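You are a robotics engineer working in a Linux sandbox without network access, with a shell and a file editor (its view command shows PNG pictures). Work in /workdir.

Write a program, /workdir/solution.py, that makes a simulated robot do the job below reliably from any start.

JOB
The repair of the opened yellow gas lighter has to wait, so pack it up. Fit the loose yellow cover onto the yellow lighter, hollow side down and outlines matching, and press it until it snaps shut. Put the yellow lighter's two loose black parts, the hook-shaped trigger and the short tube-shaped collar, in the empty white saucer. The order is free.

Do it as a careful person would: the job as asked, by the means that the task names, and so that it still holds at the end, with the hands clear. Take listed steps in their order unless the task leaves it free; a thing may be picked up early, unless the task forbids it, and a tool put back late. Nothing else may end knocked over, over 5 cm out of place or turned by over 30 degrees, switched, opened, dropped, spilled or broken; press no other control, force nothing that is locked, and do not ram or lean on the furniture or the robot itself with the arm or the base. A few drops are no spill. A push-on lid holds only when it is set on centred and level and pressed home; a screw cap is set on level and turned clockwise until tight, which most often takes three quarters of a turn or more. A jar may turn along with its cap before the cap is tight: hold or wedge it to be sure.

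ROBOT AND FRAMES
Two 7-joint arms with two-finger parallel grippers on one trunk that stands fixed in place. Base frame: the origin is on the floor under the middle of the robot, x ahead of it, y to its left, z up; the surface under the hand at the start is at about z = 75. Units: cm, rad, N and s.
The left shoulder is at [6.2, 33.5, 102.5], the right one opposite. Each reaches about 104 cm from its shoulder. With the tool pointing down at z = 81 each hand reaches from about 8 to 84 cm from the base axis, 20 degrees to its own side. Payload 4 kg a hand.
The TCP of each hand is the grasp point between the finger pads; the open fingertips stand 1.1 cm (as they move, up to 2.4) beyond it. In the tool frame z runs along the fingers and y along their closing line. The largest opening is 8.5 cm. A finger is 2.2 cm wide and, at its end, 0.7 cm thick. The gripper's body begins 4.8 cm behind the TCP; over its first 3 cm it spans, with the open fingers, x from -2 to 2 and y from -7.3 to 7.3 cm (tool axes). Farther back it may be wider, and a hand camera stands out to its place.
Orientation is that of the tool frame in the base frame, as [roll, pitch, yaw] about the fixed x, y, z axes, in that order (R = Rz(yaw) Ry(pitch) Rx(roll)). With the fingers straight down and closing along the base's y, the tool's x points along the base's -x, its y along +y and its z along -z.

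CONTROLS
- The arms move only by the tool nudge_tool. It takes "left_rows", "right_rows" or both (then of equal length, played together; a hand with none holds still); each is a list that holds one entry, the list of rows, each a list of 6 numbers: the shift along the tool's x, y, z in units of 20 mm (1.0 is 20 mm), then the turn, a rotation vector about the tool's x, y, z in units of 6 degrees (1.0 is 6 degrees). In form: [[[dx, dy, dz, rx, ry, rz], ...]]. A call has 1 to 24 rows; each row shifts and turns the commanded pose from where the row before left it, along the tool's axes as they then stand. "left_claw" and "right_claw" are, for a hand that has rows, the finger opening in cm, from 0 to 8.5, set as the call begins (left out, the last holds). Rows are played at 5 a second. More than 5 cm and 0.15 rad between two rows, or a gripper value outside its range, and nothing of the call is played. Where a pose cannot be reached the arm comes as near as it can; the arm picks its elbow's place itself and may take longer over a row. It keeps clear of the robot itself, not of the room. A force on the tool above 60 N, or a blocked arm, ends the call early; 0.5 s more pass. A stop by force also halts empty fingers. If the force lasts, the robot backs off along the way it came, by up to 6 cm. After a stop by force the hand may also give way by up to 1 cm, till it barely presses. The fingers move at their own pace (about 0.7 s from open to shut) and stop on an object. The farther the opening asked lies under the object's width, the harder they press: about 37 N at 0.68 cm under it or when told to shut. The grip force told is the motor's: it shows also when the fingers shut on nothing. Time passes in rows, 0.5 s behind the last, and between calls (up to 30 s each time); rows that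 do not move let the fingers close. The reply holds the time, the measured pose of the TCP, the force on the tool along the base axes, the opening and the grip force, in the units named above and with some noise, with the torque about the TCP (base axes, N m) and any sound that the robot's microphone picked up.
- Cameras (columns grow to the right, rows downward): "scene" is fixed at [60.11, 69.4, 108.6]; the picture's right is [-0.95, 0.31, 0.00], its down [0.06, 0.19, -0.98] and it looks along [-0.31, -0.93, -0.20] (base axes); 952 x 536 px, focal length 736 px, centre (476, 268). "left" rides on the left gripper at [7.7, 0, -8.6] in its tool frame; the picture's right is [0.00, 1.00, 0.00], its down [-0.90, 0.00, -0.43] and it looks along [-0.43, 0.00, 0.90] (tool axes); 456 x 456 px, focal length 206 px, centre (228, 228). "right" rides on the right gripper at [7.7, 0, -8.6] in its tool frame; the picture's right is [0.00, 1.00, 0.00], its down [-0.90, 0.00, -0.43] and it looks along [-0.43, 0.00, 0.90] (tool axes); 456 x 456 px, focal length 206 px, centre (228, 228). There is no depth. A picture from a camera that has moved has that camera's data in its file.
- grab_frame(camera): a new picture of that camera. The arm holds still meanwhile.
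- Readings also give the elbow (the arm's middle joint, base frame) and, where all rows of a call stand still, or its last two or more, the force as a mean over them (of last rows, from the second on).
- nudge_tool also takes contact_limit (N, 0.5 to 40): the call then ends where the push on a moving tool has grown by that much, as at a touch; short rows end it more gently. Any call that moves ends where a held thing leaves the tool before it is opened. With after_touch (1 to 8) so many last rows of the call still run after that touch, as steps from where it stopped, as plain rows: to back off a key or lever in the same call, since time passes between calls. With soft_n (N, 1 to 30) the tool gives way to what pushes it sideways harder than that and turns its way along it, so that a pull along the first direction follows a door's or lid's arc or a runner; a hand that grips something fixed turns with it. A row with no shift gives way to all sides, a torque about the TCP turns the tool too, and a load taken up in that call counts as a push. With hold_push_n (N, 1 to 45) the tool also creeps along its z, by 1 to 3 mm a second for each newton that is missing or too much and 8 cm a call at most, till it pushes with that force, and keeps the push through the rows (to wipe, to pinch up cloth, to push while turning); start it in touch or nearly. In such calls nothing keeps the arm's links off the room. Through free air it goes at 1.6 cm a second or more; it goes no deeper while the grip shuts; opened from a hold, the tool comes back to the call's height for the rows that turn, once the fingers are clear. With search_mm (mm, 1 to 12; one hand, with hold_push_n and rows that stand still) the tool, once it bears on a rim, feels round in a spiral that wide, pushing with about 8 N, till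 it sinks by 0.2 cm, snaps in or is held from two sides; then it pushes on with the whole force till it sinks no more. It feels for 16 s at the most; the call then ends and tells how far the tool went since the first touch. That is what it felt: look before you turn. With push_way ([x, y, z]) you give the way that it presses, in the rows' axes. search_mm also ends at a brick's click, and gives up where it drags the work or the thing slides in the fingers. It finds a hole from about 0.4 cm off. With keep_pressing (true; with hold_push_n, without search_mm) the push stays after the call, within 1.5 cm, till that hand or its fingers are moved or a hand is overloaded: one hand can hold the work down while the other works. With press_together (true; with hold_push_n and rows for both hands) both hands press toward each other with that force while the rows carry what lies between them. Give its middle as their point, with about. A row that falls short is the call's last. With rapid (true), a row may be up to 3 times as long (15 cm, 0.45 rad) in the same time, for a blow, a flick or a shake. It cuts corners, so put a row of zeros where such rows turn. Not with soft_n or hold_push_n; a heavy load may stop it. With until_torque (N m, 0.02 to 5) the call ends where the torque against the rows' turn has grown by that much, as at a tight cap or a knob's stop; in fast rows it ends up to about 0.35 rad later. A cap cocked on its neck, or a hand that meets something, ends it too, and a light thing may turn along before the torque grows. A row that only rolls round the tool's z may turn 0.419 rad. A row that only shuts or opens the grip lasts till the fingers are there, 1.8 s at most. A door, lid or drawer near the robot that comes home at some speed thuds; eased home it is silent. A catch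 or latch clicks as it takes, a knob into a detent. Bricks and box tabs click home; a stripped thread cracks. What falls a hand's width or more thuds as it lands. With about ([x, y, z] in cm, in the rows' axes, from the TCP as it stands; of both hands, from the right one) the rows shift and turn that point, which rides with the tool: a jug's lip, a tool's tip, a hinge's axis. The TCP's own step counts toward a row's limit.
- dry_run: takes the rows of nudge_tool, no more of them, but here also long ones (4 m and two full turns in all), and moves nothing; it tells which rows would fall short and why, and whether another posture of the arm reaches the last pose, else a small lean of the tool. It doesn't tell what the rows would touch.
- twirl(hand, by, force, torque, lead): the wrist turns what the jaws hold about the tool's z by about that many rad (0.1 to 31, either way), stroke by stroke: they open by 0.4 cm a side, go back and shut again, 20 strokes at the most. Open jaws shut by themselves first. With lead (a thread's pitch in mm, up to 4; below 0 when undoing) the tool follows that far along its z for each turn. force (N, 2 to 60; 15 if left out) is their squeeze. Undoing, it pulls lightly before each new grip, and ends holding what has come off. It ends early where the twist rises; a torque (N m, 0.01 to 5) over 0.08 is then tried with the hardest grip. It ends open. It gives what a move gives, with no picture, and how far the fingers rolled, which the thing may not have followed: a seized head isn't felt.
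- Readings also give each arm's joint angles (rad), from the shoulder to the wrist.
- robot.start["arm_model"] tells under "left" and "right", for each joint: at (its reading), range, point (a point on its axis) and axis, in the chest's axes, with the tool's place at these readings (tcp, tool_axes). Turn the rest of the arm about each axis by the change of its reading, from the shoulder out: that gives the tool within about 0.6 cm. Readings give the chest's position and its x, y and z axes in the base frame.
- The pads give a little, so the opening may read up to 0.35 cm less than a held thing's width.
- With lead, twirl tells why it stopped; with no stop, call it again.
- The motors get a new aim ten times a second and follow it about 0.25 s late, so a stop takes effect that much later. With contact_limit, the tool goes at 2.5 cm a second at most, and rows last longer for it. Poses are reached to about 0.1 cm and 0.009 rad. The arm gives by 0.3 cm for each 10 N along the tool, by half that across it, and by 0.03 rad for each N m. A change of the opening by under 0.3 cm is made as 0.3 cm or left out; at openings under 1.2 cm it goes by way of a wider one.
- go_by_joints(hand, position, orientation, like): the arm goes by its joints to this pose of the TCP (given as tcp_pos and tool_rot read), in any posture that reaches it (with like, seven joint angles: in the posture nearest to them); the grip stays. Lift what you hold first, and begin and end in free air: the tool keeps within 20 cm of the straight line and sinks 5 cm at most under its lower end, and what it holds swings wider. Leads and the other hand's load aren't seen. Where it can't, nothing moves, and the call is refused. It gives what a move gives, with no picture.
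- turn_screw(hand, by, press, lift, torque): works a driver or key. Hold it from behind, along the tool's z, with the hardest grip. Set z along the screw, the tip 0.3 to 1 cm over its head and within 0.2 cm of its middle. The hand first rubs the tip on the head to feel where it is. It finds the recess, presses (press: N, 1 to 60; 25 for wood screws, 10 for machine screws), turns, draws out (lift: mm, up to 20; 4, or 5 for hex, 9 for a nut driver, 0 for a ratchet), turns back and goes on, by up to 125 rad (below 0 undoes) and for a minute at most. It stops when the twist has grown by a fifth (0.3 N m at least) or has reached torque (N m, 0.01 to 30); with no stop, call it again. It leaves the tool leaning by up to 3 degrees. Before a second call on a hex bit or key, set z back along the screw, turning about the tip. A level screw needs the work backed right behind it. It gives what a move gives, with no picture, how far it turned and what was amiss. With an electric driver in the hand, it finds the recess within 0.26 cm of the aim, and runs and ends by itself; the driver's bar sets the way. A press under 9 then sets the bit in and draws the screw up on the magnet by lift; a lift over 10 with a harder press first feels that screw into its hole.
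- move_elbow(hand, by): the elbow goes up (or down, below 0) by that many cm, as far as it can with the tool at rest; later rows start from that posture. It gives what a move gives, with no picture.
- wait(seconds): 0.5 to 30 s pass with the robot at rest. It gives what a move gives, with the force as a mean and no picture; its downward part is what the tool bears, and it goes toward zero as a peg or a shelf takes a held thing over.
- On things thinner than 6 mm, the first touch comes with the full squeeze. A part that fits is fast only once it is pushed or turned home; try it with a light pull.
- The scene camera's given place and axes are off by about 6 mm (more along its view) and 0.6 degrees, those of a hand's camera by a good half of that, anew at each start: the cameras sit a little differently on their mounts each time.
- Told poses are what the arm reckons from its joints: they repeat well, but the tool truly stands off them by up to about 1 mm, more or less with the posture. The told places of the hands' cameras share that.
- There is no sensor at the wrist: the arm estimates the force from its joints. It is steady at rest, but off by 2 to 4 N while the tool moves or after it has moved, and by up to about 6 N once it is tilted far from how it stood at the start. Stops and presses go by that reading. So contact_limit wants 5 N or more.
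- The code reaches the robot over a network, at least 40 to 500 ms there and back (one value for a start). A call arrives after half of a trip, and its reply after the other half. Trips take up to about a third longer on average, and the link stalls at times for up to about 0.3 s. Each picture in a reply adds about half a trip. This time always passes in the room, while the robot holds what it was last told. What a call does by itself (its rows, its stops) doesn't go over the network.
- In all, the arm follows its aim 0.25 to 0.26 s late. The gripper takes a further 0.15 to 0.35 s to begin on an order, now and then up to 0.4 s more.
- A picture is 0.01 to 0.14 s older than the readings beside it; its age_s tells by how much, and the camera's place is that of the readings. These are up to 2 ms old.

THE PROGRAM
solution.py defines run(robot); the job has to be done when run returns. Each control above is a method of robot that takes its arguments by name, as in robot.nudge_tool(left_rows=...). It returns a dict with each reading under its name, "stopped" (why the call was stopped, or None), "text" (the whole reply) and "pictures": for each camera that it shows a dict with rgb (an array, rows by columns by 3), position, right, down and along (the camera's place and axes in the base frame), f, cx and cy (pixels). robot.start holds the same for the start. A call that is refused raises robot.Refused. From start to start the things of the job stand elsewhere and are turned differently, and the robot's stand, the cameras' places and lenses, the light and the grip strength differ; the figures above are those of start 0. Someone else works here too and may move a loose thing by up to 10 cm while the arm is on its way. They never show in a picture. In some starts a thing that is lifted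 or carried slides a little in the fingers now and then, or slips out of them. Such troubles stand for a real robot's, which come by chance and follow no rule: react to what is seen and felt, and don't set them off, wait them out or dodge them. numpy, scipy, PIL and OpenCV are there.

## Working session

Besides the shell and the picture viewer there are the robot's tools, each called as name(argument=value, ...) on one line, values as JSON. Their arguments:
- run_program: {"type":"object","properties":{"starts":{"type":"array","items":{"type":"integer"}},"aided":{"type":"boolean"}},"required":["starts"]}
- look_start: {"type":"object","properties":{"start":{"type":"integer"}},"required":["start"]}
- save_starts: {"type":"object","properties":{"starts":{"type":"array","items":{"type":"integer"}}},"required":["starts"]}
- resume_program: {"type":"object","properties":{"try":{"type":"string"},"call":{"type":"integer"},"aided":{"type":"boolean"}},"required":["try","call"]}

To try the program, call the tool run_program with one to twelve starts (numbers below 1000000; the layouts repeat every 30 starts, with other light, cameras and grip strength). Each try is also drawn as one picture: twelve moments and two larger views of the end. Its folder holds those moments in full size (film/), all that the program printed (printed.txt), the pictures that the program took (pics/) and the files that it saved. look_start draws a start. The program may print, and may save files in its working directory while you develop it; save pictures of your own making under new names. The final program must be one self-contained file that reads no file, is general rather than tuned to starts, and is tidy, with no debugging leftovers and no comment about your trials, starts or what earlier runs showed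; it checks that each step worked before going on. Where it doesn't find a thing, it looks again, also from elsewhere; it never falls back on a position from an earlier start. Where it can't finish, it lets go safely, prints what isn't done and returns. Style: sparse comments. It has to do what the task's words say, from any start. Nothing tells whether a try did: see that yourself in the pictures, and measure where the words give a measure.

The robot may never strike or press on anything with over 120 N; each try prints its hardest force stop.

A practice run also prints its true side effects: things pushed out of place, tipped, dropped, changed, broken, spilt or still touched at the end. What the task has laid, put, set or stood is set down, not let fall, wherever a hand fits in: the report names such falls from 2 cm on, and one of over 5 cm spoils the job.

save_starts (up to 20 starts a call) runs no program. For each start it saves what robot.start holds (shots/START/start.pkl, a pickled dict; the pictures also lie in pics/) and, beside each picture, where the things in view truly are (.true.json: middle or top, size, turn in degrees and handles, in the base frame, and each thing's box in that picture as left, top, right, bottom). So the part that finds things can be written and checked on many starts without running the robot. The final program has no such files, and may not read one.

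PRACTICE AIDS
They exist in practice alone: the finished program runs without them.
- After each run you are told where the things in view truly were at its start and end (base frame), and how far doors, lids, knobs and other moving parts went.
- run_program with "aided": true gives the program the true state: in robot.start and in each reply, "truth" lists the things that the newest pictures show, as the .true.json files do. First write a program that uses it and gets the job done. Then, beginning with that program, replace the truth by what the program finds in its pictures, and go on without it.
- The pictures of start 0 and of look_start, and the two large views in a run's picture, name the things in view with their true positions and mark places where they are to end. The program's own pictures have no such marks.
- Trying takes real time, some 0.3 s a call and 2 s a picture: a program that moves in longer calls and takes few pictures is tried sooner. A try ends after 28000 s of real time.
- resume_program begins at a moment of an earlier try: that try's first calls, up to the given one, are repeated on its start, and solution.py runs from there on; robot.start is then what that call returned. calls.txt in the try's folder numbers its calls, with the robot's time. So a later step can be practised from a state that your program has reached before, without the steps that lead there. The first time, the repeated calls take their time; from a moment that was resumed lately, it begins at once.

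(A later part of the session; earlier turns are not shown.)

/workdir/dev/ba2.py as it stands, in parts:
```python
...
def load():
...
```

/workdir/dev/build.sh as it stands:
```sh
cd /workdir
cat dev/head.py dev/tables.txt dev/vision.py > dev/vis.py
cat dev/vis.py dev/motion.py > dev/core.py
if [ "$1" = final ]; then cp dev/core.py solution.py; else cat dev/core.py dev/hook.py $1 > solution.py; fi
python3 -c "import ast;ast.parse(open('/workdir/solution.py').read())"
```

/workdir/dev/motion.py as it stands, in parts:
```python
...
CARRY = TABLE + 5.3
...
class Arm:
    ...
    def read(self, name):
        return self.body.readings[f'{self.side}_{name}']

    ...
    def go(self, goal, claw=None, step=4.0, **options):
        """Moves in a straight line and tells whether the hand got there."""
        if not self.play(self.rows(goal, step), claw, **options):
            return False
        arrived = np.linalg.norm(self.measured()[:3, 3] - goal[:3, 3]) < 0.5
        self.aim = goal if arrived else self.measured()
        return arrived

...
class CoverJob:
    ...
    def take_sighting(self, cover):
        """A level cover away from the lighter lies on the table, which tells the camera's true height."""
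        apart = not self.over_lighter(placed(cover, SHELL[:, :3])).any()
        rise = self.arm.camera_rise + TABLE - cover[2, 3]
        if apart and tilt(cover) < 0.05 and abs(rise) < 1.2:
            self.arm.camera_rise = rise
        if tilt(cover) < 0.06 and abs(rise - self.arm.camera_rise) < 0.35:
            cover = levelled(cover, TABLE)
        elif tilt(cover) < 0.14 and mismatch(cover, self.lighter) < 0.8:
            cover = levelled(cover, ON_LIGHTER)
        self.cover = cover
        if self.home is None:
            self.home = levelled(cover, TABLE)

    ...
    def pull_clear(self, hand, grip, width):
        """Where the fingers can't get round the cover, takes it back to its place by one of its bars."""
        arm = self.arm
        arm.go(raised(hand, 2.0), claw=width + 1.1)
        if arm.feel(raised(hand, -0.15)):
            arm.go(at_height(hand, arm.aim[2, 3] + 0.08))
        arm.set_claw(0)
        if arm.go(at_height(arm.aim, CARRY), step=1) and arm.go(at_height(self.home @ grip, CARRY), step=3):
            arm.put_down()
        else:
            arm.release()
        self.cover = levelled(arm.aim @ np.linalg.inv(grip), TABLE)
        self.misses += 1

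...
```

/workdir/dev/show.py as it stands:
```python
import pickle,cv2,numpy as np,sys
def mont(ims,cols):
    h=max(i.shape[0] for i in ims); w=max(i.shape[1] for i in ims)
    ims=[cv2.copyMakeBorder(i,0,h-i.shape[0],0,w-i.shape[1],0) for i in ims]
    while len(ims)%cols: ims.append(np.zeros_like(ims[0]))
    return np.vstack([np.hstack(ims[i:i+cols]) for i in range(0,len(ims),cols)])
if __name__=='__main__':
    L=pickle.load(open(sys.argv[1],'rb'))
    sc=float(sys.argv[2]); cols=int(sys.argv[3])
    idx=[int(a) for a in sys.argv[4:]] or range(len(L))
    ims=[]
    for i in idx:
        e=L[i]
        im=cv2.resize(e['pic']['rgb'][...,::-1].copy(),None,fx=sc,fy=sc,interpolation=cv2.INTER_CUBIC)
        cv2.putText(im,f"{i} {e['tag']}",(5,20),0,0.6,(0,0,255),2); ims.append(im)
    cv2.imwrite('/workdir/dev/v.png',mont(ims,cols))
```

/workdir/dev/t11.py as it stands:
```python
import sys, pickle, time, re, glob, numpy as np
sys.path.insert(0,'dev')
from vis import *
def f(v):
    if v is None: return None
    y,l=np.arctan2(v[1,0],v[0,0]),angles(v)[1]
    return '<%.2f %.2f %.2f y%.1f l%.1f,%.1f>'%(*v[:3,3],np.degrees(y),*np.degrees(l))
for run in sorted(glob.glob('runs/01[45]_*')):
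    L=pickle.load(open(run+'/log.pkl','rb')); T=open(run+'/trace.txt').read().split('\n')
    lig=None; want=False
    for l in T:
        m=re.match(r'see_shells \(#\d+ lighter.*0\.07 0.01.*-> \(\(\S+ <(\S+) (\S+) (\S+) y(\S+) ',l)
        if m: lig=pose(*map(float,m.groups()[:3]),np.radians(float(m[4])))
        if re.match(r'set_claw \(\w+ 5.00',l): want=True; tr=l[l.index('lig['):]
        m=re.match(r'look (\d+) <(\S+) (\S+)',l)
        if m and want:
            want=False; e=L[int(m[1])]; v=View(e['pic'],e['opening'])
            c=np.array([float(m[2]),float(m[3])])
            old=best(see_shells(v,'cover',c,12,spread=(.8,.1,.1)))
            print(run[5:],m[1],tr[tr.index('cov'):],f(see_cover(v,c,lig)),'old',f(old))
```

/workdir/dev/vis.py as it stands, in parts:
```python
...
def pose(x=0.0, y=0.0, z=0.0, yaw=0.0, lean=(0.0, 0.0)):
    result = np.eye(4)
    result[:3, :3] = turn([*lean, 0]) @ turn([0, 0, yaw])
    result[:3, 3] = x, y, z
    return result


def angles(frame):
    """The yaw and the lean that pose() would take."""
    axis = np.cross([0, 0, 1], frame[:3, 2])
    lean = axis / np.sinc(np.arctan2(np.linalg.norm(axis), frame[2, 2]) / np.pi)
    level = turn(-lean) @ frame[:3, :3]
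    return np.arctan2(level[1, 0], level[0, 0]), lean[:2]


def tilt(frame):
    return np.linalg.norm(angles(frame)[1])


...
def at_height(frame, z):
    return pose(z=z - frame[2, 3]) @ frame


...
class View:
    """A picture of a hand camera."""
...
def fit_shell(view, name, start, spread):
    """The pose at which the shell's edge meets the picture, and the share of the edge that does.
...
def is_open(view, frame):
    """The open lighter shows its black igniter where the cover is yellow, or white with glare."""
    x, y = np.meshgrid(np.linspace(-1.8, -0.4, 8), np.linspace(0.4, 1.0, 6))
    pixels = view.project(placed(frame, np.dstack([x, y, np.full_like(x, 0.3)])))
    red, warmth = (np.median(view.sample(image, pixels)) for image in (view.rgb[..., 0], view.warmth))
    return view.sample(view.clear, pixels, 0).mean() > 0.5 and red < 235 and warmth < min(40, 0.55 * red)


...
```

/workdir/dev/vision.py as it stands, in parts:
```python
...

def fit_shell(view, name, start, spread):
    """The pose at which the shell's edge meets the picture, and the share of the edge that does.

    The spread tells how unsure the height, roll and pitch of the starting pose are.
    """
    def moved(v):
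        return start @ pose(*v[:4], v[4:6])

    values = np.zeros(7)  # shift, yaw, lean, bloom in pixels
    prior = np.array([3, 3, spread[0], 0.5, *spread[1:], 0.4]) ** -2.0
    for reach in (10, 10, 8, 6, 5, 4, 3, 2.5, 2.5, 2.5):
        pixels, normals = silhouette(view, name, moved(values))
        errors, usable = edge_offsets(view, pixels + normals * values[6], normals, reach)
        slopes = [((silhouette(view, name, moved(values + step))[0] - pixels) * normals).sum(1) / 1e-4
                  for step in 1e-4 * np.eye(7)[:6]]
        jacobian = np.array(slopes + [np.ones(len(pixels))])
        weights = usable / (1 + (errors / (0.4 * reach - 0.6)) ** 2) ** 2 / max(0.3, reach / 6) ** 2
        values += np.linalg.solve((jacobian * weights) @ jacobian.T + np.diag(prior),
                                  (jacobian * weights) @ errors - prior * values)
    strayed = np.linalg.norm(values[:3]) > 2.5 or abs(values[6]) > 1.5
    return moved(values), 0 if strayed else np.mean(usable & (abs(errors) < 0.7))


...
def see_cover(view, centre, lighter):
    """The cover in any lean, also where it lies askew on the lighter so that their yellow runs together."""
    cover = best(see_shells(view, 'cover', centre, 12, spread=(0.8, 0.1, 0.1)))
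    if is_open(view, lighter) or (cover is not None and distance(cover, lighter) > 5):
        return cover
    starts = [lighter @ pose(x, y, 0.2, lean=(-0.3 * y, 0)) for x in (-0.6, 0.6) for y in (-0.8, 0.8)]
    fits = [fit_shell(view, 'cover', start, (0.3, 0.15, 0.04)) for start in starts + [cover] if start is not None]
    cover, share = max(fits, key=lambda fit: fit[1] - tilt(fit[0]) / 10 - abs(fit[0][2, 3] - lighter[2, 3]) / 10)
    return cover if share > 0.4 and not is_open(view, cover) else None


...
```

run_program(starts=[1,13,14], aided=true)

```text
start 1: the program ran to its end; ended at 175 s after 99 calls; force stops 0; side effects: none; picture: runs/017_start1/film.png
truly, at the start (base frame, cm): gas lighter middle [43.1, 0.5, 75.7], turned 0.0 degrees; lighter trigger middle [36.4, -16.8, 75.4], turned 41.0 degrees; parts saucer middle [39.4, -34.7, 76.0], turned 80.0 degrees; lighter collar middle [74.0, -11.6, 75.9], turned -174.0 degrees; yellow lighter gas lever middle [36.6, 0.1, 76.1], slid to -0.0 (shut 0.0, open 0.4); yellow lighter igniter button middle [37.7, 1.1, 75.9], slid to -0.0 (shut 0.0, open 0.4); ignition wire middle [40.5, 0.8, 76.1]; yellow lighter flame lever middle [35.7, -1.2, 75.9], turned to 0.0 degrees (shut -14.0, open 14.0); gas hose middle [39.8, 0.5, 75.6]; lighter cover middle [42.5, 13.7, 75.5], turned -90.0 degrees; small screwdriver middle [67.5, -10.7, 75.8], turned 51.0 degrees; nozzle insulator middle [63.7, -5.5, 75.4], turned -62.0 degrees; can cap middle [80.0, -53.0, 91.1], turned 110.0 degrees; lace mat middle [70.0, 0.0, 75.0], its own corners [[57.6, 17.3, 75.0], [57.6, -17.4, 75.0], [82.4, -17.4, 75.0], [82.4, 17.3, 75.0]], 100% lying open
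truly, at the end (base frame, cm): gas lighter middle [43.2, 0.4, 75.7], turned 0.0 degrees; lighter trigger middle [36.4, -16.8, 75.4], turned 41.0 degrees; parts saucer middle [39.4, -34.7, 76.0], turned 80.0 degrees; lighter collar middle [74.0, -11.6, 75.9], turned -174.0 degrees; lighter cover middle [37.5, 0.3, 76.4], turned 0.0 degrees; ignition wire middle [40.6, 0.7, 76.1]; gas hose middle [39.8, 0.4, 75.6]; nozzle insulator middle [63.7, -5.5, 75.4], turned -62.0 degrees; small screwdriver middle [67.5, -10.7, 75.8], turned 51.0 degrees; lace mat middle [70.0, 0.0, 75.0], its own corners [[57.6, 17.3, 75.0], [57.6, -17.4, 75.0], [82.4, -17.4, 75.0], [82.4, 17.3, 75.0]], 100% lying open; candle snuffer middle [58.6, -61.7, 76.6], turned -78.0 degrees
truly, parts that move: yellow lighter gas lever slides from 0 (shut) to 4 (open) mm: -0 at the start, -0 to -0 on the way, -0 at the end; yellow lighter igniter button slides from 0 (shut) to 4 (open) mm: -0 at the start, -0 to -0 on the way, -0 at the end; yellow lighter flame lever turns from -14 (shut) to 14 (open) degrees: 0 at the start, 0 to 0 on the way, 0 at the end; tweezer arm turns from 0 (shut) to 4 (open) degrees: -0 at the start, -0 to -0 on the way, -0 at the end
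True

start 13: the program ran to its end; ended at 180 s after 116 calls; force stops 0; side effects: none; picture: runs/017_start13/film.png
truly, at the start (base frame, cm): gas lighter middle [43.1, 10.5, 75.7], turned 0.0 degrees; lighter trigger middle [31.0, -8.3, 75.4], turned -151.0 degrees; parts saucer middle [42.8, -25.7, 76.0], turned -51.0 degrees; lighter collar middle [74.0, -1.6, 75.9], turned -174.0 degrees; ignition wire middle [40.5, 10.8, 76.1]; lighter cover middle [42.5, 23.7, 75.5], turned -90.0 degrees; gas hose middle [39.8, 10.5, 75.6]; yellow lighter gas lever middle [36.6, 10.1, 76.1], slid to -0.0 (shut 0.0, open 0.4); nozzle insulator middle [63.7, 4.5, 75.4], turned -62.0 degrees; yellow lighter flame lever middle [35.7, 8.8, 75.9], turned to 0.0 degrees (shut -14.0, open 14.0); spare screw middle [66.5, 26.4, 75.2], turned -133.0 degrees; lace mat middle [70.0, 10.0, 75.0], its own corners [[57.6, 27.3, 75.0], [57.6, -7.4, 75.0], [82.4, -7.4, 75.0], [82.4, 27.3, 75.0]], 100% lying open; tape roll middle [67.2, 34.5, 76.3], turned -70.0 degrees; small screwdriver middle [67.5, -0.7, 75.8], turned 51.0 degrees; case screw middle [76.6, 5.4, 75.2], turned -117.0 degrees; can cap middle [80.0, -43.0, 91.1], turned 110.0 degrees
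truly, at the end (base frame, cm): gas lighter middle [43.1, 10.5, 75.7], turned 0.0 degrees; lighter trigger middle [31.0, -8.3, 75.4], turned -151.0 degrees; parts saucer middle [42.8, -25.7, 76.0], turned -51.0 degrees; lighter collar middle [74.0, -1.6, 75.9], turned -174.0 degrees; nozzle insulator middle [63.7, 4.5, 75.4], turned -62.0 degrees; small screwdriver middle [67.5, -0.7, 75.8], turned 51.0 degrees; lighter cover middle [37.8, 11.2, 76.4], turned -3.0 degrees; lace mat middle [70.0, 10.0, 75.0], its own corners [[57.6, 27.3, 75.0], [57.6, -7.4, 75.0], [82.4, -7.4, 75.0], [82.4, 27.3, 75.0]], 100% lying open; case screw middle [76.6, 5.4, 75.2], turned -117.0 degrees; tweezers middle [60.5, 47.6, 75.4], turned -8.0 degrees; tweezer arm middle [60.0, 48.1, 75.4], turned to -0.0 degrees (shut 0.0, open 4.0); spare screw middle [66.5, 26.4, 75.2], turned -133.0 degrees; spare slide catch middle [81.0, 12.4, 75.3], turned 16.0 degrees
truly, parts that move: yellow lighter gas lever slides from 0 (shut) to 4 (open) mm: -0 at the start, -0 to -0 on the way, -0 at the end; yellow lighter flame lever turns from -14 (shut) to 14 (open) degrees: 0 at the start, 0 to 0 on the way, 0 at the end; tweezer arm turns from 0 (shut) to 4 (open) degrees: -0 at the start, -0 to -0 on the way, -0 at the end; yellow lighter igniter button slides from 0 (shut) to 4 (open) mm: -0 at the start, -0 to -0 on the way, -0 at the end
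False

start 14: the program ran to its end; ended at 309 s after 191 calls; force stops 0; side effects: none; picture: runs/017_start14/film.png
truly, at the start (base frame, cm): gas lighter middle [43.8, -8.5, 75.7], turned 2.0 degrees; lighter trigger middle [44.0, -15.5, 75.4], turned 177.0 degrees; parts saucer middle [37.7, -38.2, 76.0], turned 27.0 degrees; lighter collar middle [74.0, -16.6, 75.9], turned -174.0 degrees; lighter cover middle [42.5, 8.7, 75.5], turned -90.0 degrees; ignition wire middle [41.2, -8.3, 76.1]; yellow lighter gas lever middle [37.3, -9.1, 76.1], slid to -0.0 (shut 0.0, open 0.4); gas hose middle [40.4, -8.6, 75.6]; yellow lighter flame lever middle [36.4, -10.4, 75.9], turned to 0.0 degrees (shut -14.0, open 14.0); can cap middle [80.0, -58.0, 91.1], turned 110.0 degrees; small screwdriver middle [67.5, -15.7, 75.8], turned 51.0 degrees; nozzle insulator middle [63.7, -10.5, 75.4], turned -62.0 degrees; butane can middle [80.0, -58.0, 82.8], turned 110.0 degrees; candle snuffer middle [58.6, -66.7, 76.6], turned -78.0 degrees; lace mat middle [70.0, -5.0, 75.0], its own corners [[57.6, 12.3, 75.0], [57.6, -22.4, 75.0], [82.4, -22.4, 75.0], [82.4, 12.3, 75.0]], 100% lying open; tape roll middle [67.2, 19.5, 76.3], turned -70.0 degrees
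truly, at the end (base frame, cm): gas lighter middle [43.8, -8.8, 75.7], turned 1.0 degrees; lighter trigger middle [44.0, -15.5, 75.4], turned 177.0 degrees; parts saucer middle [37.7, -38.2, 76.0], turned 27.0 degrees; lighter collar middle [74.0, -16.6, 75.9], turned -174.0 degrees; lighter cover middle [38.0, -9.0, 76.4], turned 2.0 degrees; ignition wire middle [41.1, -8.6, 76.1]; gas hose middle [40.4, -8.9, 75.6]; nozzle insulator middle [63.7, -10.5, 75.4], turned -62.0 degrees; small screwdriver middle [67.5, -15.7, 75.8], turned 51.0 degrees; lace mat middle [70.0, -5.0, 75.0], its own corners [[57.6, 12.3, 75.0], [57.6, -22.4, 75.0], [82.4, -22.4, 75.0], [82.4, 12.3, 75.0]], 100% lying open; tape roll middle [67.2, 19.5, 76.3], turned -70.0 degrees; candle snuffer middle [58.6, -66.7, 76.6], turned -78.0 degrees
truly, parts that move: yellow lighter gas lever slides from 0 (shut) to 4 (open) mm: -0 at the start, -0 to -0 on the way, -0 at the end; yellow lighter flame lever turns from -14 (shut) to 14 (open) degrees: 0 at the start, 0 to 0 on the way, 0 at the end; tweezer arm turns from 0 (shut) to 4 (open) degrees: -0 at the start, -0 to -0 on the way, -0 at the end; yellow lighter igniter button slides from 0 (shut) to 4 (open) mm: -0 at the start, -0 to -0 on the way, -0 at the end
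True
```

```bash
cd /workdir; python3 dev/sum.py 017
```

```text
1 CL 
   DROP 0.3 0.4 0 p30 p40 TIPS CL 
   DROP -0.4 0.6 0 CL 
   DROP 0.3 -0.4 0 p30 p40 TIPS CL 
   DROP -0.3 0 0.06 p30 SNAP TIPS pics 20
13 CL !SLIP !nosight CL !SLIP !nosight CL 
   DROP 0.3 0.4 0 pics 36
14 CL !SLIP !nosight CL !SLIP !nosight CL !SLIP CL 
   DROP 0.3 0.4 0 CL 
   DROP -0.4 0.6 0 CL!MISS CL !SLIP !nosight !SLIP PULL CL !SLIP CL !SLIP !nosight CL 
   DROP 0.3 -0.4 0 CL !SLIP !nosight PULL CL 
   DROP -0.3 0 0.06 p30 SNAP TIPS pics 33
```

```bash
cd /workdir; cat runs/017_start13/trace.txt | grep -vE "^look|^see_shells \(#[0-9]+ (cover|lighter) \[[^]]*\] 32" | awk '/^pick/{c++} c>=1' | cut -c1-220 | head -75
```

```text
pick ()  -> True | left  rise-0.11
go (left <42.70 23.28 80.30 y-90.1 l0.0,0.0>) {'step': '1'} -> True t60 z80.35 o4.20 g35 F[-1.2, -0.8, -1.4]   
go (left <34.10 17.07 80.30 y-0.2 l0.0,0.0>) {'step': '3'} -> False t61 z80.27 o3.32 g0 F[0.5, -1.0, 0.2] the held thing left the tool; th  
sight_both ()  -> None | left  rise-0.11
set_claw (left 4.52)  -> None t63 z80.26 o4.51 g0 F[0.6, -1.3, 0.2]   
go (left <39.97 21.29 82.50 y-62.2 l-0.0,-0.4>)  -> True t64 z82.49 o4.51 g0 F[-1.1, -1.0, -0.1]   
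go (left <39.98 21.29 82.50 y-62.2 l0.0,0.0> 8.50 4.00)  -> True t65 z82.52 o8.53 g0 F[-1.1, -0.6, -0.6]   
see_shells (#9 cover [39.8  21.64] 12) {'spread': '(0.80 0.10 0.10)'} -> ((1.88 <41.91 23.16 75.06 y-86.4 l0.8,-1.1>)) 
see_cover (#9 [39.8  21.64] <37.68 10.56 75.94 y-0.2 l0.0,-0.0>)  -> <41.91 23.16 75.06 y-86.4 l0.8,-1.1> 
go (left <41.89 22.73 82.50 y-86.4 l0.0,0.0> 8.50 4.00)  -> True t67 z82.47 o8.53 g0 F[-0.6, -1.4, -0.2]   
see_shells (#10 cover [41.91 23.16] 12) {'spread': '(0.80 0.10 0.10)'} -> ((1.89 <41.87 23.16 75.03 y-86.4 l0.9,-1.3>) (0.90 <41.55 25.13 74.63 y-87.8 l-11.7,1.5>)) 
see_cover (#10 [41.91 23.16] <37.68 10.56 75.94 y-0.2 l0.0,-0.0>)  -> <41.87 23.16 75.03 y-86.4 l0.9,-1.3> 
take_sighting ( <41.87 23.16 75.03 y-86.4 l0.9,-1.3>)  -> None | left  rise-0.14
clearance ( <41.90 22.76 77.25 y-86.4 l0.0,0.0> 4.20 5.60)  -> 0.03 | left  rise-0.14
go (left <41.90 22.76 78.85 y-86.4 l0.0,0.0>) {'claw': '5.60'} -> True t69 z78.79 o5.65 g0 F[-1.1, -0.7, -0.3]   lig[43.1, 10.5, 75.7]/0.0/0 cov[41.7, 23.1, 75.5]/-86.0/0
go (left <41.90 22.76 76.05 y-86.4 l0.0,0.0>) {'step': '0.12', 'contact_limit': '5.00'} -> False t73 z76.99 o5.65 g0 F[0.2, -0.2, 1.4] the force on the tool changed by  lig[43.1, 10.5, 75.7]/0.0/0 cov[41.7, 23.1, 75.5]/-
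go (left <41.90 22.76 77.23 y-86.4 l0.0,0.0>)  -> True t74 z77.22 o5.65 g0 F[0.0, 0.5, -0.6]   lig[43.1, 10.5, 75.7]/0.0/0 cov[41.7, 23.1, 75.5]/-86.0/0
set_claw (left 3.30)  -> None t76 z77.24 o4.20 g36 F[0.1, 0.6, -0.5]   lig[43.1, 10.5, 75.7]/0.0/0 cov[41.7, 23.1, 75.5]/-86.0/0
pick ()  -> True | left  rise-0.14
go (left <41.90 22.76 80.30 y-86.4 l0.0,0.0>) {'step': '1'} -> True t77 z80.28 o4.20 g35 F[-0.7, 0.2, 0.1]   
go (left <34.10 17.07 80.30 y-0.2 l0.0,0.0>) {'step': '3'} -> False t79 z80.28 o3.13 g0 F[-1.9, 0.0, -0.2] the held thing left the tool; th  
sight_both ()  -> None | left  rise-0.14
set_claw (left 4.33)  -> None t81 z80.28 o4.33 g0 F[-2.0, 0.2, 0.1]   
go (left <36.56 18.90 82.50 y-27.5 l-0.1,-0.1>)  -> True t82 z82.58 o4.33 g0 F[-1.0, 0.1, -0.9]   
go (left <36.56 18.90 82.50 y-27.5 l0.0,0.0> 8.50 4.00)  -> True t83 z82.56 o8.53 g0 F[-0.9, 0.3, -0.6]   
see_shells (#11 cover [36.21 19.08] 12) {'spread': '(0.80 0.10 0.10)'} -> ((1.78 <35.54 20.52 75.08 y55.7 l0.2,0.0>)) 
see_cover (#11 [36.21 19.08] <37.68 10.56 75.94 y-0.2 l0.0,-0.0>)  -> <35.54 20.52 75.08 y55.7 l0.2,0.0> 
go (left <35.76 20.84 82.50 y55.7 l0.0,0.0> 8.50 4.00)  -> True t87 z82.56 o8.53 g0 F[-1.3, -0.2, -0.3]   
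see_shells (#12 cover [35.54 20.52] 12) {'spread': '(0.80 0.10 0.10)'} -> ((1.93 <35.40 20.55 75.00 y55.8 l-0.2,0.8>) (0.86 <34.84 19.56 74.68 y55.5 l4.5,-2.8>)) 
see_cover (#12 [35.54 20.52] <37.68 10.56 75.94 y-0.2 l0.0,-0.0>)  -> <35.40 20.55 75.00 y55.8 l-0.2,0.8> 
take_sighting ( <35.40 20.55 75.00 y55.8 l-0.2,0.8>)  -> None | left  rise-0.14
clearance ( <35.63 20.88 77.25 y55.8 l0.0,0.0> 4.20 5.60)  -> 0.03 | left  rise-0.14
go (left <35.63 20.88 78.85 y55.8 l0.0,0.0>) {'claw': '5.60'} -> True t89 z78.84 o5.65 g0 F[-1.1, -0.8, 0.9]   lig[43.1, 10.5, 75.7]/0.0/0 cov[35.3, 20.5, 75.5]/56.0/0
go (left <35.63 20.88 76.05 y55.8 l0.0,0.0>) {'step': '0.12', 'contact_limit': '5.00'} -> False t93 z76.98 o5.65 g0 F[-0.9, -1.1, 0.5] the force on the tool changed by  lig[43.1, 10.5, 75.7]/0.0/0 cov[35.3, 20.5, 75.5]/5
go (left <35.63 20.88 77.22 y55.8 l0.0,0.0>)  -> True t94 z77.19 o5.65 g0 F[-1.0, -0.5, 0.1]   lig[43.1, 10.5, 75.7]/0.0/0 cov[35.3, 20.5, 75.5]/56.0/0
set_claw (left 3.30)  -> None t96 z77.24 o4.20 g36 F[-1.4, -0.3, 0.1]   lig[43.1, 10.5, 75.7]/0.0/0 cov[35.4, 20.4, 75.5]/55.0/0
pick ()  -> True | left  rise-0.14
go (left <35.63 20.88 80.30 y55.8 l0.0,0.0>) {'step': '1'} -> True t98 z80.34 o4.20 g35 F[-0.4, -1.2, 0.5]   
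go (left <34.10 17.07 80.30 y-0.2 l0.0,0.0>) {'step': '3'} -> True t100 z80.29 o4.20 g35 F[0.2, 2.2, 0.2]   
see_shells (#13 cover [33.77 17.14] 2 78.06)  -> ((1.24 <33.64 17.05 78.15 y-0.7 l0.1,0.2>)) 
held_cover ( #13)  -> <-0.52 -0.09 -2.17 y-0.5 l0.1,0.6> | left  rise-0.14
see_shells (#13 lighter [37.68 10.56] 12) {'spread': '(0.07 0.01 0.01)'} -> ((1.47 <37.64 10.52 75.86 y0.1 l0.1,0.2>)) 
sight_both ()  -> <-0.52 -0.09 -2.17 y-0.5 l0.1,0.6> | left  rise-0.14
DROP 0.3 0.4 0
go (left <38.44 11.02 79.19 y0.6 l-0.0,-0.4>) {'step': '1.50'} -> True t103 z79.07 o4.20 g36 F[-1.4, -0.9, 1.1]   lig[43.1, 10.5, 75.7]/0.0/0 cov[37.7, 10.9, 77.3]/0.0/0
set_claw (left 5.00)  -> None t104 z79.18 o5.00 g0 F[-0.6, -0.9, 0.1]   lig[43.1, 10.5, 75.7]/0.0/0 cov[37.8, 11.2, 76.4]/-3.0/19
go (left <38.44 11.02 80.30 y0.6 l-0.0,-0.4>) {'step': '1'} -> True t106 z80.26 o5.00 g0 F[-0.5, -0.2, -0.2]   
set_claw (left 6.20)  -> None t108 z80.26 o6.19 g0 F[-0.5, 0.0, -0.2]   
go (left <38.44 11.02 82.50 y0.6 l-0.0,-0.4>)  -> True t108 z82.46 o6.19 g0 F[-1.0, 0.0, 0.6]   
go (left <38.46 11.01 82.50 y0.6 l0.0,0.0> 8.50 4.00)  -> True t110 z82.44 o8.48 g0 F[-1.4, -0.2, 0.5]   
see_shells (#14 cover [38.06 11.01] 12) {'spread': '(0.80 0.10 0.10)'} -> () 
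see_cover (#14 [38.06 11.01] <37.64 10.52 75.86 y0.1 l0.1,0.2>)  -> None 
go (left <34.79 13.32 91.00 y-35.2 l0.0,0.0> 8.50 4.00)  -> True t112 z90.99 o8.48 g0 F[1.1, -1.8, 0.1]   
see_shells (#15 cover [38.06 11.01] 16) {'spread': '(0.80 0.10 0.10)'} -> () 
go (left <35.00 23.00 105.00 y34.4 l0.0,0.0> 8.50 4.00)  -> True t116 z105.01 o8.48 g0 F[-0.5, -0.8, 0.4]   
go (left <35.00 31.00 105.00 y34.4 l0.0,0.0> 8.50 4.00)  -> True t118 z104.92 o8.48 g0 F[-0.4, 0.0, 0.2]   
go (left <35.03 30.88 104.94 y34.4 l-0.1,0.2>)  -> True t119 z104.93 o8.48 g0 F[-0.3, 0.3, -0.1]   
go (left <32.00 48.00 103.00 y0.0 l0.0,0.0>)  -> True t121 z102.91 o8.48 g0 F[-0.2, -1.5, 0.4]   
go (right <35.00 -15.00 105.00 y34.4 l0.0,0.0> 8.50 4.00)  -> True t124 z105.04 o8.53 g0 F[-0.1, -1.3, -0.5]   
go (right <35.00 -7.00 105.00 y34.4 l0.0,0.0> 8.50 4.00)  -> True t125 z104.95 o8.53 g0 F[0.4, -1.2, 0.1]   
go (right <51.00 1.00 105.00 y35.6 l0.0,-17.2> 8.50 4.00)  -> True t127 z105.01 o8.53 g0 F[-0.3, -0.2, -1.0]   
go (right <51.00 9.00 105.00 y35.6 l0.0,-17.2> 8.50 4.00)  -> True t129 z104.97 o8.53 g0 F[1.0, -0.8, -1.9]   
go (right <50.92 9.13 104.93 y35.7 l-0.1,-17.1>)  -> True t134 z104.98 o8.53 g0 F[0.9, -1.3, -1.3]   
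go (right <32.00 -48.00 103.00 y0.0 l0.0,0.0>)  -> True t138 z102.71 o8.53 g0 F[0.6, 1.0, 0.2]   
go (left <34.44 13.24 91.00 y-35.7 l0.0,0.0> 8.50 4.00)  -> True t141 z90.99 o8.48 g0 F[-1.3, -0.6, 0.0]   
see_shells (#22 cover [37.69 10.91] 16) {'spread': '(0.80 0.10 0.10)'} -> () 
go (left <35.00 5.00 105.00 y-34.4 l0.0,0.0> 8.50 4.00)  -> True t143 z105.02 o8.48 g0 F[-1.4, -2.3, -0.8]   
go (left <35.00 13.00 105.00 y-34.4 l0.0,0.0> 8.50 4.00)  -> True t144 z104.96 o8.48 g0 F[-0.8, -0.5, -0.1]   
go (left <34.99 13.17 105.00 y-34.5 l-0.3,0.1>)  -> True t145 z104.94 o8.48 g0 F[-1.1, -0.9, -0.2]   
go (left <32.00 48.00 103.00 y0.0 l0.0,0.0>)  -> True t148 z103.14 o8.48 g0 F[-1.3, -1.0, 0.8]   
go (right <35.00 -33.00 105.00 y-34.4 l0.0,0.0> 8.50 4.00)  -> True t150 z104.82 o8.53 g0 F[-0.5, -0.2, -2.0]   
go (right <35.00 -25.00 105.00 y-34.4 l0.0,0.0> 8.50 4.00)  -> True t152 z104.98 o8.53 g0 F[-0.7, 0.2, 0.3]   
go (right <51.00 -17.00 105.00 y-35.6 l0.0,-17.2> 8.50 4.00)  -> True t153 z104.93 o8.53 g0 F[0.7, -0.9, -0.9]   
go (right <51.00 -9.00 105.00 y-35.6 l0.0,-17.2> 8.50 4.00)  -> True t154 z104.92 o8.53 g0 F[0.0, -2.0, -1.8]   
go (right <50.96 -9.06 104.93 y-35.5 l-0.0,-17.4>)  -> True t158 z104.94 o8.53 g0 F[-0.2, -1.7, -1.6]   
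```

```bash
cd /workdir; grep -nE "left the tool|^pick|DROP|lower_cover|sight_both|held_cover|pull_clear" runs/017_start14/trace.txt | cut -c1-200
```

```text
47:pick ()  -> True | left  rise-0.14
49:go (left <34.60 -2.21 80.30 y1.3 l0.0,0.0>) {'step': '3'} -> False t59 z80.29 o3.12 g0 F[0.0, 1.1, 2.3] the held thing left the tool; th  
50:sight_both ()  -> None | left  rise-0.14
67:pick ()  -> True | left  rise-0.15
69:go (left <34.60 -2.21 80.30 y1.3 l0.0,0.0>) {'step': '3'} -> False t78 z80.34 o3.43 g0 F[0.9, 1.0, 2.4] the held thing left the tool; th  
70:sight_both ()  -> None | left  rise-0.15
87:pick ()  -> True | left  rise-0.14
88:go (left <38.14 2.73 80.30 y-52.6 l0.0,0.0>) {'step': '1'} -> False t94 z80.26 o3.17 g0 F[0.2, -0.5, 4.6] the held thing left the tool; th  
101:pick ()  -> True | left  rise-0.15
106:held_cover ( #14)  -> <-0.27 -0.25 -2.13 y-1.6 l0.1,0.4> | left  rise-0.15
108:sight_both ()  -> <-0.27 -0.25 -2.13 y-1.6 l0.1,0.4> | left  rise-0.15
109:DROP 0.3 0.4 0
124:pick ()  -> True | left  rise-0.15
129:held_cover ( #16)  -> <-0.37 -0.30 -2.14 y0.8 l0.2,0.7> | left  rise-0.15
131:sight_both ()  -> <-0.37 -0.30 -2.14 y0.8 l0.2,0.7> | left  rise-0.15
132:DROP -0.4 0.6 0
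150:pick ()  -> False | left  rise-0.15
160:pick ()  -> True | left  rise-0.15
162:go (left <34.51 -2.63 80.30 y1.7 l0.0,0.0>) {'step': '3'} -> False t162 z80.29 o3.12 g0 F[0.5, -0.8, 2.9] the held thing left the tool; th  
163:sight_both ()  -> None | left  rise-0.15
183:go (left <44.28 6.15 80.30 y-89.7 l0.0,0.0>) {'step': '3'} -> False t181 z80.33 o0.00 g24 F[1.0, 0.0, 2.6] the held thing left the tool; th  
186:pull_clear ( <37.18 -1.11 77.42 y9.3 l0.0,0.0> <2.30 2.07 2.42 y0.0 l0.0,0.0> 0.35)  -> None | left  rise-0.22
201:pick ()  -> True | left  rise-0.16
202:go (left <38.17 2.28 80.30 y-31.9 l0.0,0.0>) {'step': '1'} -> False t197 z80.34 o3.28 g0 F[-1.7, -0.3, 2.5] the held thing left the tool; th  
215:pick ()  -> True | left  rise-0.15
217:go (left <34.51 -2.63 80.30 y1.7 l0.0,0.0>) {'step': '3'} -> False t213 z80.31 o3.28 g0 F[0.3, -0.8, 1.3] the held thing left the tool; th  
218:sight_both ()  -> None | left  rise-0.15
231:pick ()  -> True | left  rise-0.19
236:held_cover ( #25)  -> <-0.27 -0.25 -2.16 y-1.6 l0.1,0.6> | left  rise-0.19
238:sight_both ()  -> <-0.27 -0.25 -2.16 y-1.6 l0.1,0.6> | left  rise-0.19
239:DROP 0.3 -0.4 0
254:pick ()  -> True | left  rise-0.19
256:go (left <34.84 -15.74 80.30 y1.6 l0.0,0.0>) {'step': '3'} -> False t249 z80.31 o3.12 g0 F[1.9, -1.0, 2.2] the held thing left the tool; th  
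257:sight_both ()  -> None | left  rise-0.19
280:pull_clear ( <38.84 -9.28 79.01 y-6.0 l0.0,0.0> <2.30 2.07 2.42 y0.0 l0.0,0.0> 0.35)  -> None | left  rise-0.19
291:pick ()  -> True | left  rise-0.18
296:held_cover ( #30)  -> <-0.34 -0.25 -2.16 y-1.6 l0.1,0.4> | left  rise-0.18
298:sight_both ()  -> <-0.34 -0.25 -2.16 y-1.6 l0.1,0.4> | left  rise-0.18
299:DROP -0.3 0 0.06
```

```bash
cd /workdir; cat > dev/t12.py <<'E'
import sys, pickle, time, numpy as np
sys.path.insert(0,'dev')
from vis import *
def f(v):
    y,l=np.arctan2(v[1,0],v[0,0]),angles(v)[1]
    return '<%.2f %.2f %.2f y%.1f l%.1f,%.1f>'%(*v[:3,3],np.degrees(y),*np.degrees(l))
lig=pose(37.64,10.52,75.86,0.002)
L=pickle.load(open('runs/017_start13/log.pkl','rb'))
for i in (14,15):
    e=L[i]; v=View(e['pic'],e['opening']); v.position[2]-=0.14
    print(is_open(v,lig))
    for x in (-.6,.6):
      for y in (-.8,.8):
        fr,sh=fit_shell(v,'cover',lig@pose(x,y,0.2,lean=(-.3*y,0)),(0.3,0.15,0.04))
        print('  %.2f'%sh,x,y,f(fr),is_open(v,fr))
E
python3 dev/t12.py; python3 dev/show.py runs/017_start13/log.pkl 1.6 2 14 15
```

```text
False
  0.35 -0.6 -0.8 <37.08 10.31 75.64 y0.6 l31.8,-0.7> False
  0.43 -0.6 0.8 <37.63 11.05 75.97 y-3.0 l-20.5,-3.0> False
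  0.31 0.6 -0.8 <38.57 10.31 76.11 y0.7 l44.9,4.7> False
  0.00 0.6 0.8 <37.91 11.03 75.95 y-3.0 l-20.9,-1.4> False
False
  0.00 -0.6 -0.8 <37.77 10.71 75.61 y-0.2 l14.4,-0.9> False
  0.00 -0.6 0.8 <37.82 10.99 75.84 y-3.9 l-21.1,-4.1> False
  0.00 0.6 -0.8 <37.83 10.70 75.79 y-0.0 l18.0,-0.7> False
  0.00 0.6 0.8 <37.84 11.00 75.79 y-3.9 l-21.1,-3.9> False
```

View /workdir/dev/v.png

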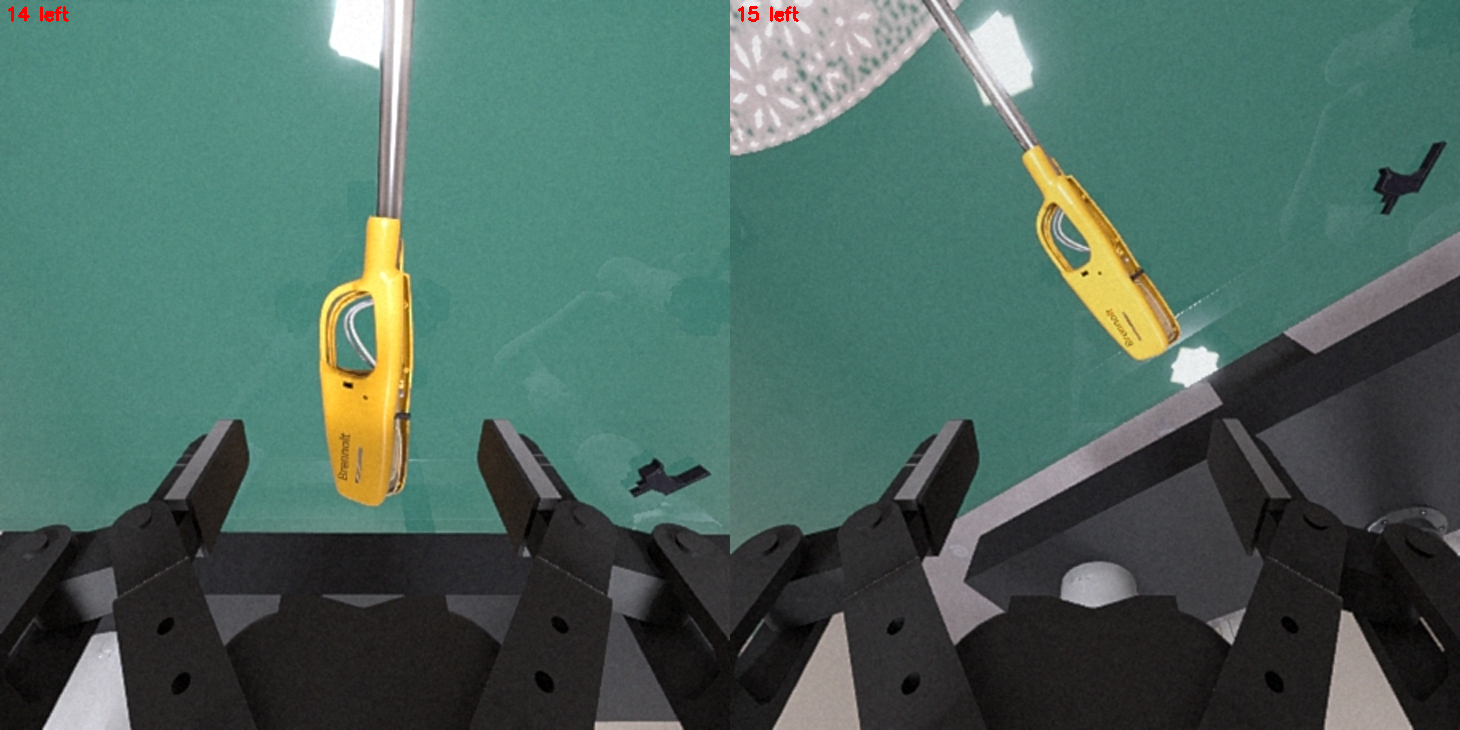

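```bash
cd /workdir; python3 - <<'E'
v=open('dev/vision.py').read()
v=v.replace("def fit_shell(view, name, start, spread):","def fit_shell(view, name, start, spread, bloom=0.4):")
v=v.replace("The spread tells how unsure the height, roll and pitch of the starting pose are.","The spread tells how unsure the height, roll and pitch of the starting pose are, the bloom by how\n    many pixels the yellow may run over its edge.")
v=v.replace("*spread[1:], 0.4])","*spread[1:], bloom])")
v=v.replace("""    fits = [fit_shell(view, 'cover', start, (0.3, 0.15, 0.04)) for start in starts + [cover] if start is not None]
""","""    starts += [] if cover is None else [cover]
    fits = [fit_shell(view, 'cover', start, (0.3, 0.15, 0.04), bloom=0.05) for start in starts]
""")
v=v.replace("return cover if share > 0.4 and not is_open(view, cover) else None","return cover if share > 0.3 and not is_open(view, cover) else None")
open('dev/vision.py','w').write(v)
E
sh dev/build.sh; sed -i "s#runs/01\[45\]_\*#runs/01[567]_*#; s#,'old',f(old))#,'%.2f'%fit_shell(v,'cover',see_cover(v,c,lig),(.01,.001,.001),.05)[1])#" dev/t11.py; python3 dev/t11.py
```

```text
015_start0 10 cov[32.0, -3.1, 76.2]/4.0/21 <32.16 -3.31 75.83 y3.5 l-22.1,-1.9> 0.70
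015_start0 13 cov[32.3, -5.8, 76.3]/-2.0/24 <32.41 -5.67 75.90 y-2.2 l23.2,0.7> 0.58
015_start0 16 cov[32.0, -3.0, 76.2]/6.0/21 <32.19 -3.20 75.83 y5.9 l-22.0,-2.9> 0.72
015_start0 19 cov[32.1, -6.6, 76.3]/0.0/26 <32.19 -6.47 75.86 y0.0 l24.7,1.2> 0.66
015_start0 22 cov[33.2, -4.5, 76.7]/0.0/2 <33.31 -4.53 76.20 y-0.2 l-3.4,2.3> 0.88
015_start0 24 cov[31.8, -2.7, 76.2]/4.0/21 <31.95 -2.86 75.82 y4.0 l-21.0,-2.0> 0.69
015_start0 27 cov[31.6, -6.6, 76.3]/-8.0/23 <31.64 -6.49 75.78 y-7.8 l21.7,-1.2> 0.69
015_start0 30 cov[32.3, -3.1, 76.2]/3.0/21 <32.45 -3.34 75.91 y2.9 l-22.8,-2.2> 0.68
015_start0 33 cov[32.1, -4.4, 76.5]/-1.0/0 <32.25 -4.41 76.12 y-0.5 l-2.5,-0.8> 0.82
015_start1 10 cov[37.1, 1.1, 76.6]/-1.0/11 <36.81 1.21 76.10 y-0.6 l-10.4,0.4> 0.52
015_start3 10 cov[37.2, 16.8, 76.2]/4.0/21 <37.16 16.66 75.86 y4.0 l-22.0,-2.3> 0.66
015_start3 13 cov[37.1, 14.6, 76.6]/3.0/29 <37.05 14.75 76.08 y3.7 l28.5,1.1> 0.54
016_start1 10 cov[37.1, 1.8, 76.2]/3.0/21 <36.89 1.82 75.79 y2.7 l-22.2,-1.2> 0.63
016_start1 14 cov[37.2, -0.8, 76.4]/-2.0/28 <36.91 -0.43 75.84 y-1.8 l26.8,0.6> 0.60
016_start1 17 cov[37.3, 0.8, 76.6]/-1.0/9 <37.21 0.91 76.70 y-1.6 l-14.6,-2.3> 0.55
016_start1 19 cov[36.9, 0.4, 76.4]/-3.0/5 <36.62 0.62 75.97 y-2.9 l3.7,-1.3> 0.80
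016_start1 22 cov[37.7, 0.6, 76.6]/-5.0/4 <37.45 0.78 76.13 y-5.3 l-1.2,2.7> 0.79
016_start11 10 cov[37.3, 10.9, 76.6]/-2.0/9 <37.09 10.65 76.34 y-2.4 l-11.2,-0.4> 0.58
016_start11 12 cov[36.7, 9.7, 76.6]/-2.0/28 <36.50 9.68 76.23 y-2.4 l27.8,-2.6> 0.59
016_start11 15 cov[36.8, 10.7, 76.5]/-5.0/0 <36.58 10.55 76.01 y-5.3 l-3.2,0.3> 0.86
016_start3 10 cov[37.2, 16.7, 76.3]/2.0/24 <37.17 16.57 75.91 y2.1 l-24.8,-2.7> 0.57
016_start3 13 cov[37.2, 14.2, 76.3]/-2.0/23 <37.15 14.32 75.91 y-1.2 l23.2,1.4> 0.55
016_start3 16 cov[37.4, 15.8, 76.6]/-2.0/9 <37.54 15.76 76.63 y-1.3 l-14.2,-2.5> 0.58
016_start3 18 cov[37.1, 15.5, 76.5]/-2.0/0 <37.05 15.49 76.09 y-1.2 l0.3,-0.3> 0.81
017_start1 10 cov[37.7, 0.5, 76.5]/-1.0/0 <37.45 0.70 75.94 y-1.2 l0.0,1.1> 0.88
017_start1 13 cov[37.1, 1.0, 76.6]/-2.0/9 <36.90 1.10 76.16 y-1.8 l-10.2,0.4> 0.53
017_start1 15 cov[37.7, 0.4, 76.5]/0.0/0 <37.36 0.60 75.97 y0.2 l1.2,1.1> 0.92
017_start1 18 cov[37.3, 0.3, 76.5]/0.0/0 <37.08 0.49 75.96 y0.2 l-0.1,0.4> 0.82
017_start13 14 cov[37.8, 11.2, 76.4]/-3.0/19 <37.98 11.16 76.13 y-3.1 l-20.2,-0.1> 0.50
017_start14 15 cov[38.4, -7.6, 76.3]/-5.0/20 <38.46 -8.07 76.03 y-4.9 l-20.9,0.8> 0.49
017_start14 17 cov[37.5, -7.2, 76.2]/7.0/21 <37.65 -7.61 75.84 y7.3 l-21.5,-2.6> 0.70
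017_start14 26 cov[38.4, -9.4, 76.7]/4.0/17 <38.56 -9.59 76.36 y4.0 l17.9,1.2> 0.53
017_start14 31 cov[37.9, -9.0, 76.4]/2.0/0 <38.04 -9.28 76.01 y1.9 l-3.6,-1.0> 0.80
```

```bash
cd /workdir; sed -i 's/(0.3, 0.15, 0.04), bloom=0.05/(0.05, 0.15, 0.04), bloom=0.05/; s/pose(x, y, 0.2, lean=(-0.3 \* y, 0))/pose(x, y, 0.15, lean=(-0.3 * y, 0))/' dev/vision.py; sh dev/build.sh; python3 dev/t11.py | cut -d' ' -f3-
```

```text
cov[32.0, -3.1, 76.2]/4.0/21 <32.14 -3.31 75.74 y3.5 l-21.3,-1.3> 0.70
cov[32.3, -5.8, 76.3]/-2.0/24 <32.43 -5.67 75.99 y-2.2 l24.0,0.2> 0.57
cov[32.0, -3.0, 76.2]/6.0/21 <32.21 -3.20 75.90 y5.9 l-22.6,-3.5> 0.70
cov[32.1, -6.6, 76.3]/0.0/26 <32.19 -6.47 75.86 y0.0 l24.7,1.2> 0.66
cov[33.2, -4.5, 76.7]/0.0/2 <33.32 -4.53 76.24 y-0.2 l-4.7,1.8> 0.88
cov[31.8, -2.7, 76.2]/4.0/21 <31.93 -2.86 75.73 y4.0 l-19.9,-1.2> 0.68
cov[31.6, -6.6, 76.3]/-8.0/23 <31.64 -6.49 75.78 y-7.8 l21.7,-1.2> 0.69
cov[32.3, -3.1, 76.2]/3.0/21 <32.47 -3.34 75.99 y2.9 l-23.4,-2.6> 0.65
cov[32.1, -4.4, 76.5]/-1.0/0 <32.21 -4.41 76.07 y-0.5 l-2.1,-0.6> 0.83
cov[37.1, 1.1, 76.6]/-1.0/11 <36.81 1.21 76.11 y-0.6 l-10.5,0.4> 0.52
cov[37.2, 16.8, 76.2]/4.0/21 <37.16 16.66 75.88 y4.0 l-22.1,-2.3> 0.66
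cov[37.1, 14.6, 76.6]/3.0/29 <37.04 14.75 76.05 y3.7 l28.1,1.2> 0.54
cov[37.1, 1.8, 76.2]/3.0/21 <36.89 1.82 75.79 y2.7 l-22.2,-1.2> 0.63
cov[37.2, -0.8, 76.4]/-2.0/28 <36.95 -0.43 75.94 y-1.7 l27.6,0.1> 0.60
cov[37.3, 0.8, 76.6]/-1.0/9 <37.02 0.96 76.05 y-1.4 l-8.2,1.4> 0.59
cov[36.9, 0.4, 76.4]/-3.0/5 <36.61 0.62 75.97 y-2.9 l2.7,-1.3> 0.79
cov[37.7, 0.6, 76.6]/-5.0/4 <37.45 0.78 76.17 y-5.3 l-1.9,2.5> 0.78
cov[37.3, 10.9, 76.6]/-2.0/9 <37.07 10.65 76.22 y-2.5 l-10.0,0.4> 0.57
cov[36.7, 9.7, 76.6]/-2.0/28 <36.48 9.68 76.16 y-2.4 l27.3,-2.2> 0.59
cov[36.8, 10.7, 76.5]/-5.0/0 <36.57 10.55 75.97 y-5.3 l-2.6,0.5> 0.85
cov[37.2, 16.7, 76.3]/2.0/24 <37.17 16.56 75.94 y2.0 l-24.9,-2.9> 0.58
cov[37.2, 14.2, 76.3]/-2.0/23 <37.13 14.32 75.82 y-1.3 l22.4,1.9> 0.57
cov[37.4, 15.8, 76.6]/-2.0/9 <37.37 15.79 76.09 y-1.1 l-8.2,0.7> 0.54
cov[37.1, 15.5, 76.5]/-2.0/0 <37.04 15.49 75.98 y-1.2 l-0.5,0.4> 0.84
cov[37.7, 0.5, 76.5]/-1.0/0 <37.44 0.70 75.90 y-1.2 l0.0,1.3> 0.90
cov[37.1, 1.0, 76.6]/-2.0/9 <36.90 1.10 76.15 y-1.8 l-10.0,0.5> 0.53
cov[37.7, 0.4, 76.5]/0.0/0 <37.37 0.60 75.99 y0.2 l0.8,0.9> 0.92
cov[37.3, 0.3, 76.5]/0.0/0 <37.08 0.49 75.96 y0.2 l-0.5,0.3> 0.82
cov[37.8, 11.2, 76.4]/-3.0/19 <37.97 11.16 76.08 y-3.1 l-19.5,0.2> 0.50
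cov[38.4, -7.6, 76.3]/-5.0/20 <38.39 -8.06 75.77 y-4.9 l-18.8,2.3> 0.49
cov[37.5, -7.2, 76.2]/7.0/21 <37.67 -7.62 75.91 y7.2 l-21.9,-3.0> 0.70
cov[38.4, -9.4, 76.7]/4.0/17 <38.54 -9.60 76.22 y3.9 l16.1,1.8> 0.54
cov[37.9, -9.0, 76.4]/2.0/0 <38.04 -9.29 75.96 y1.9 l-0.8,-0.3> 0.76
```

```bash
cd /workdir; python3 - <<'E'
m=open('dev/motion.py').read()
m=m.replace("elif tilt(cover) < 0.14 and","elif tilt(cover) < 0.11 and")
m=m.replace("""            arm.go(at_height(arm.aim, CARRY), step=1)
            held =""","""            arm.go(at_height(arm.aim, CARRY), claw=0, step=1)
            held =""")
open('dev/motion.py','w').write(m)
E
sh dev/build.sh
```

```text
(no output)
```

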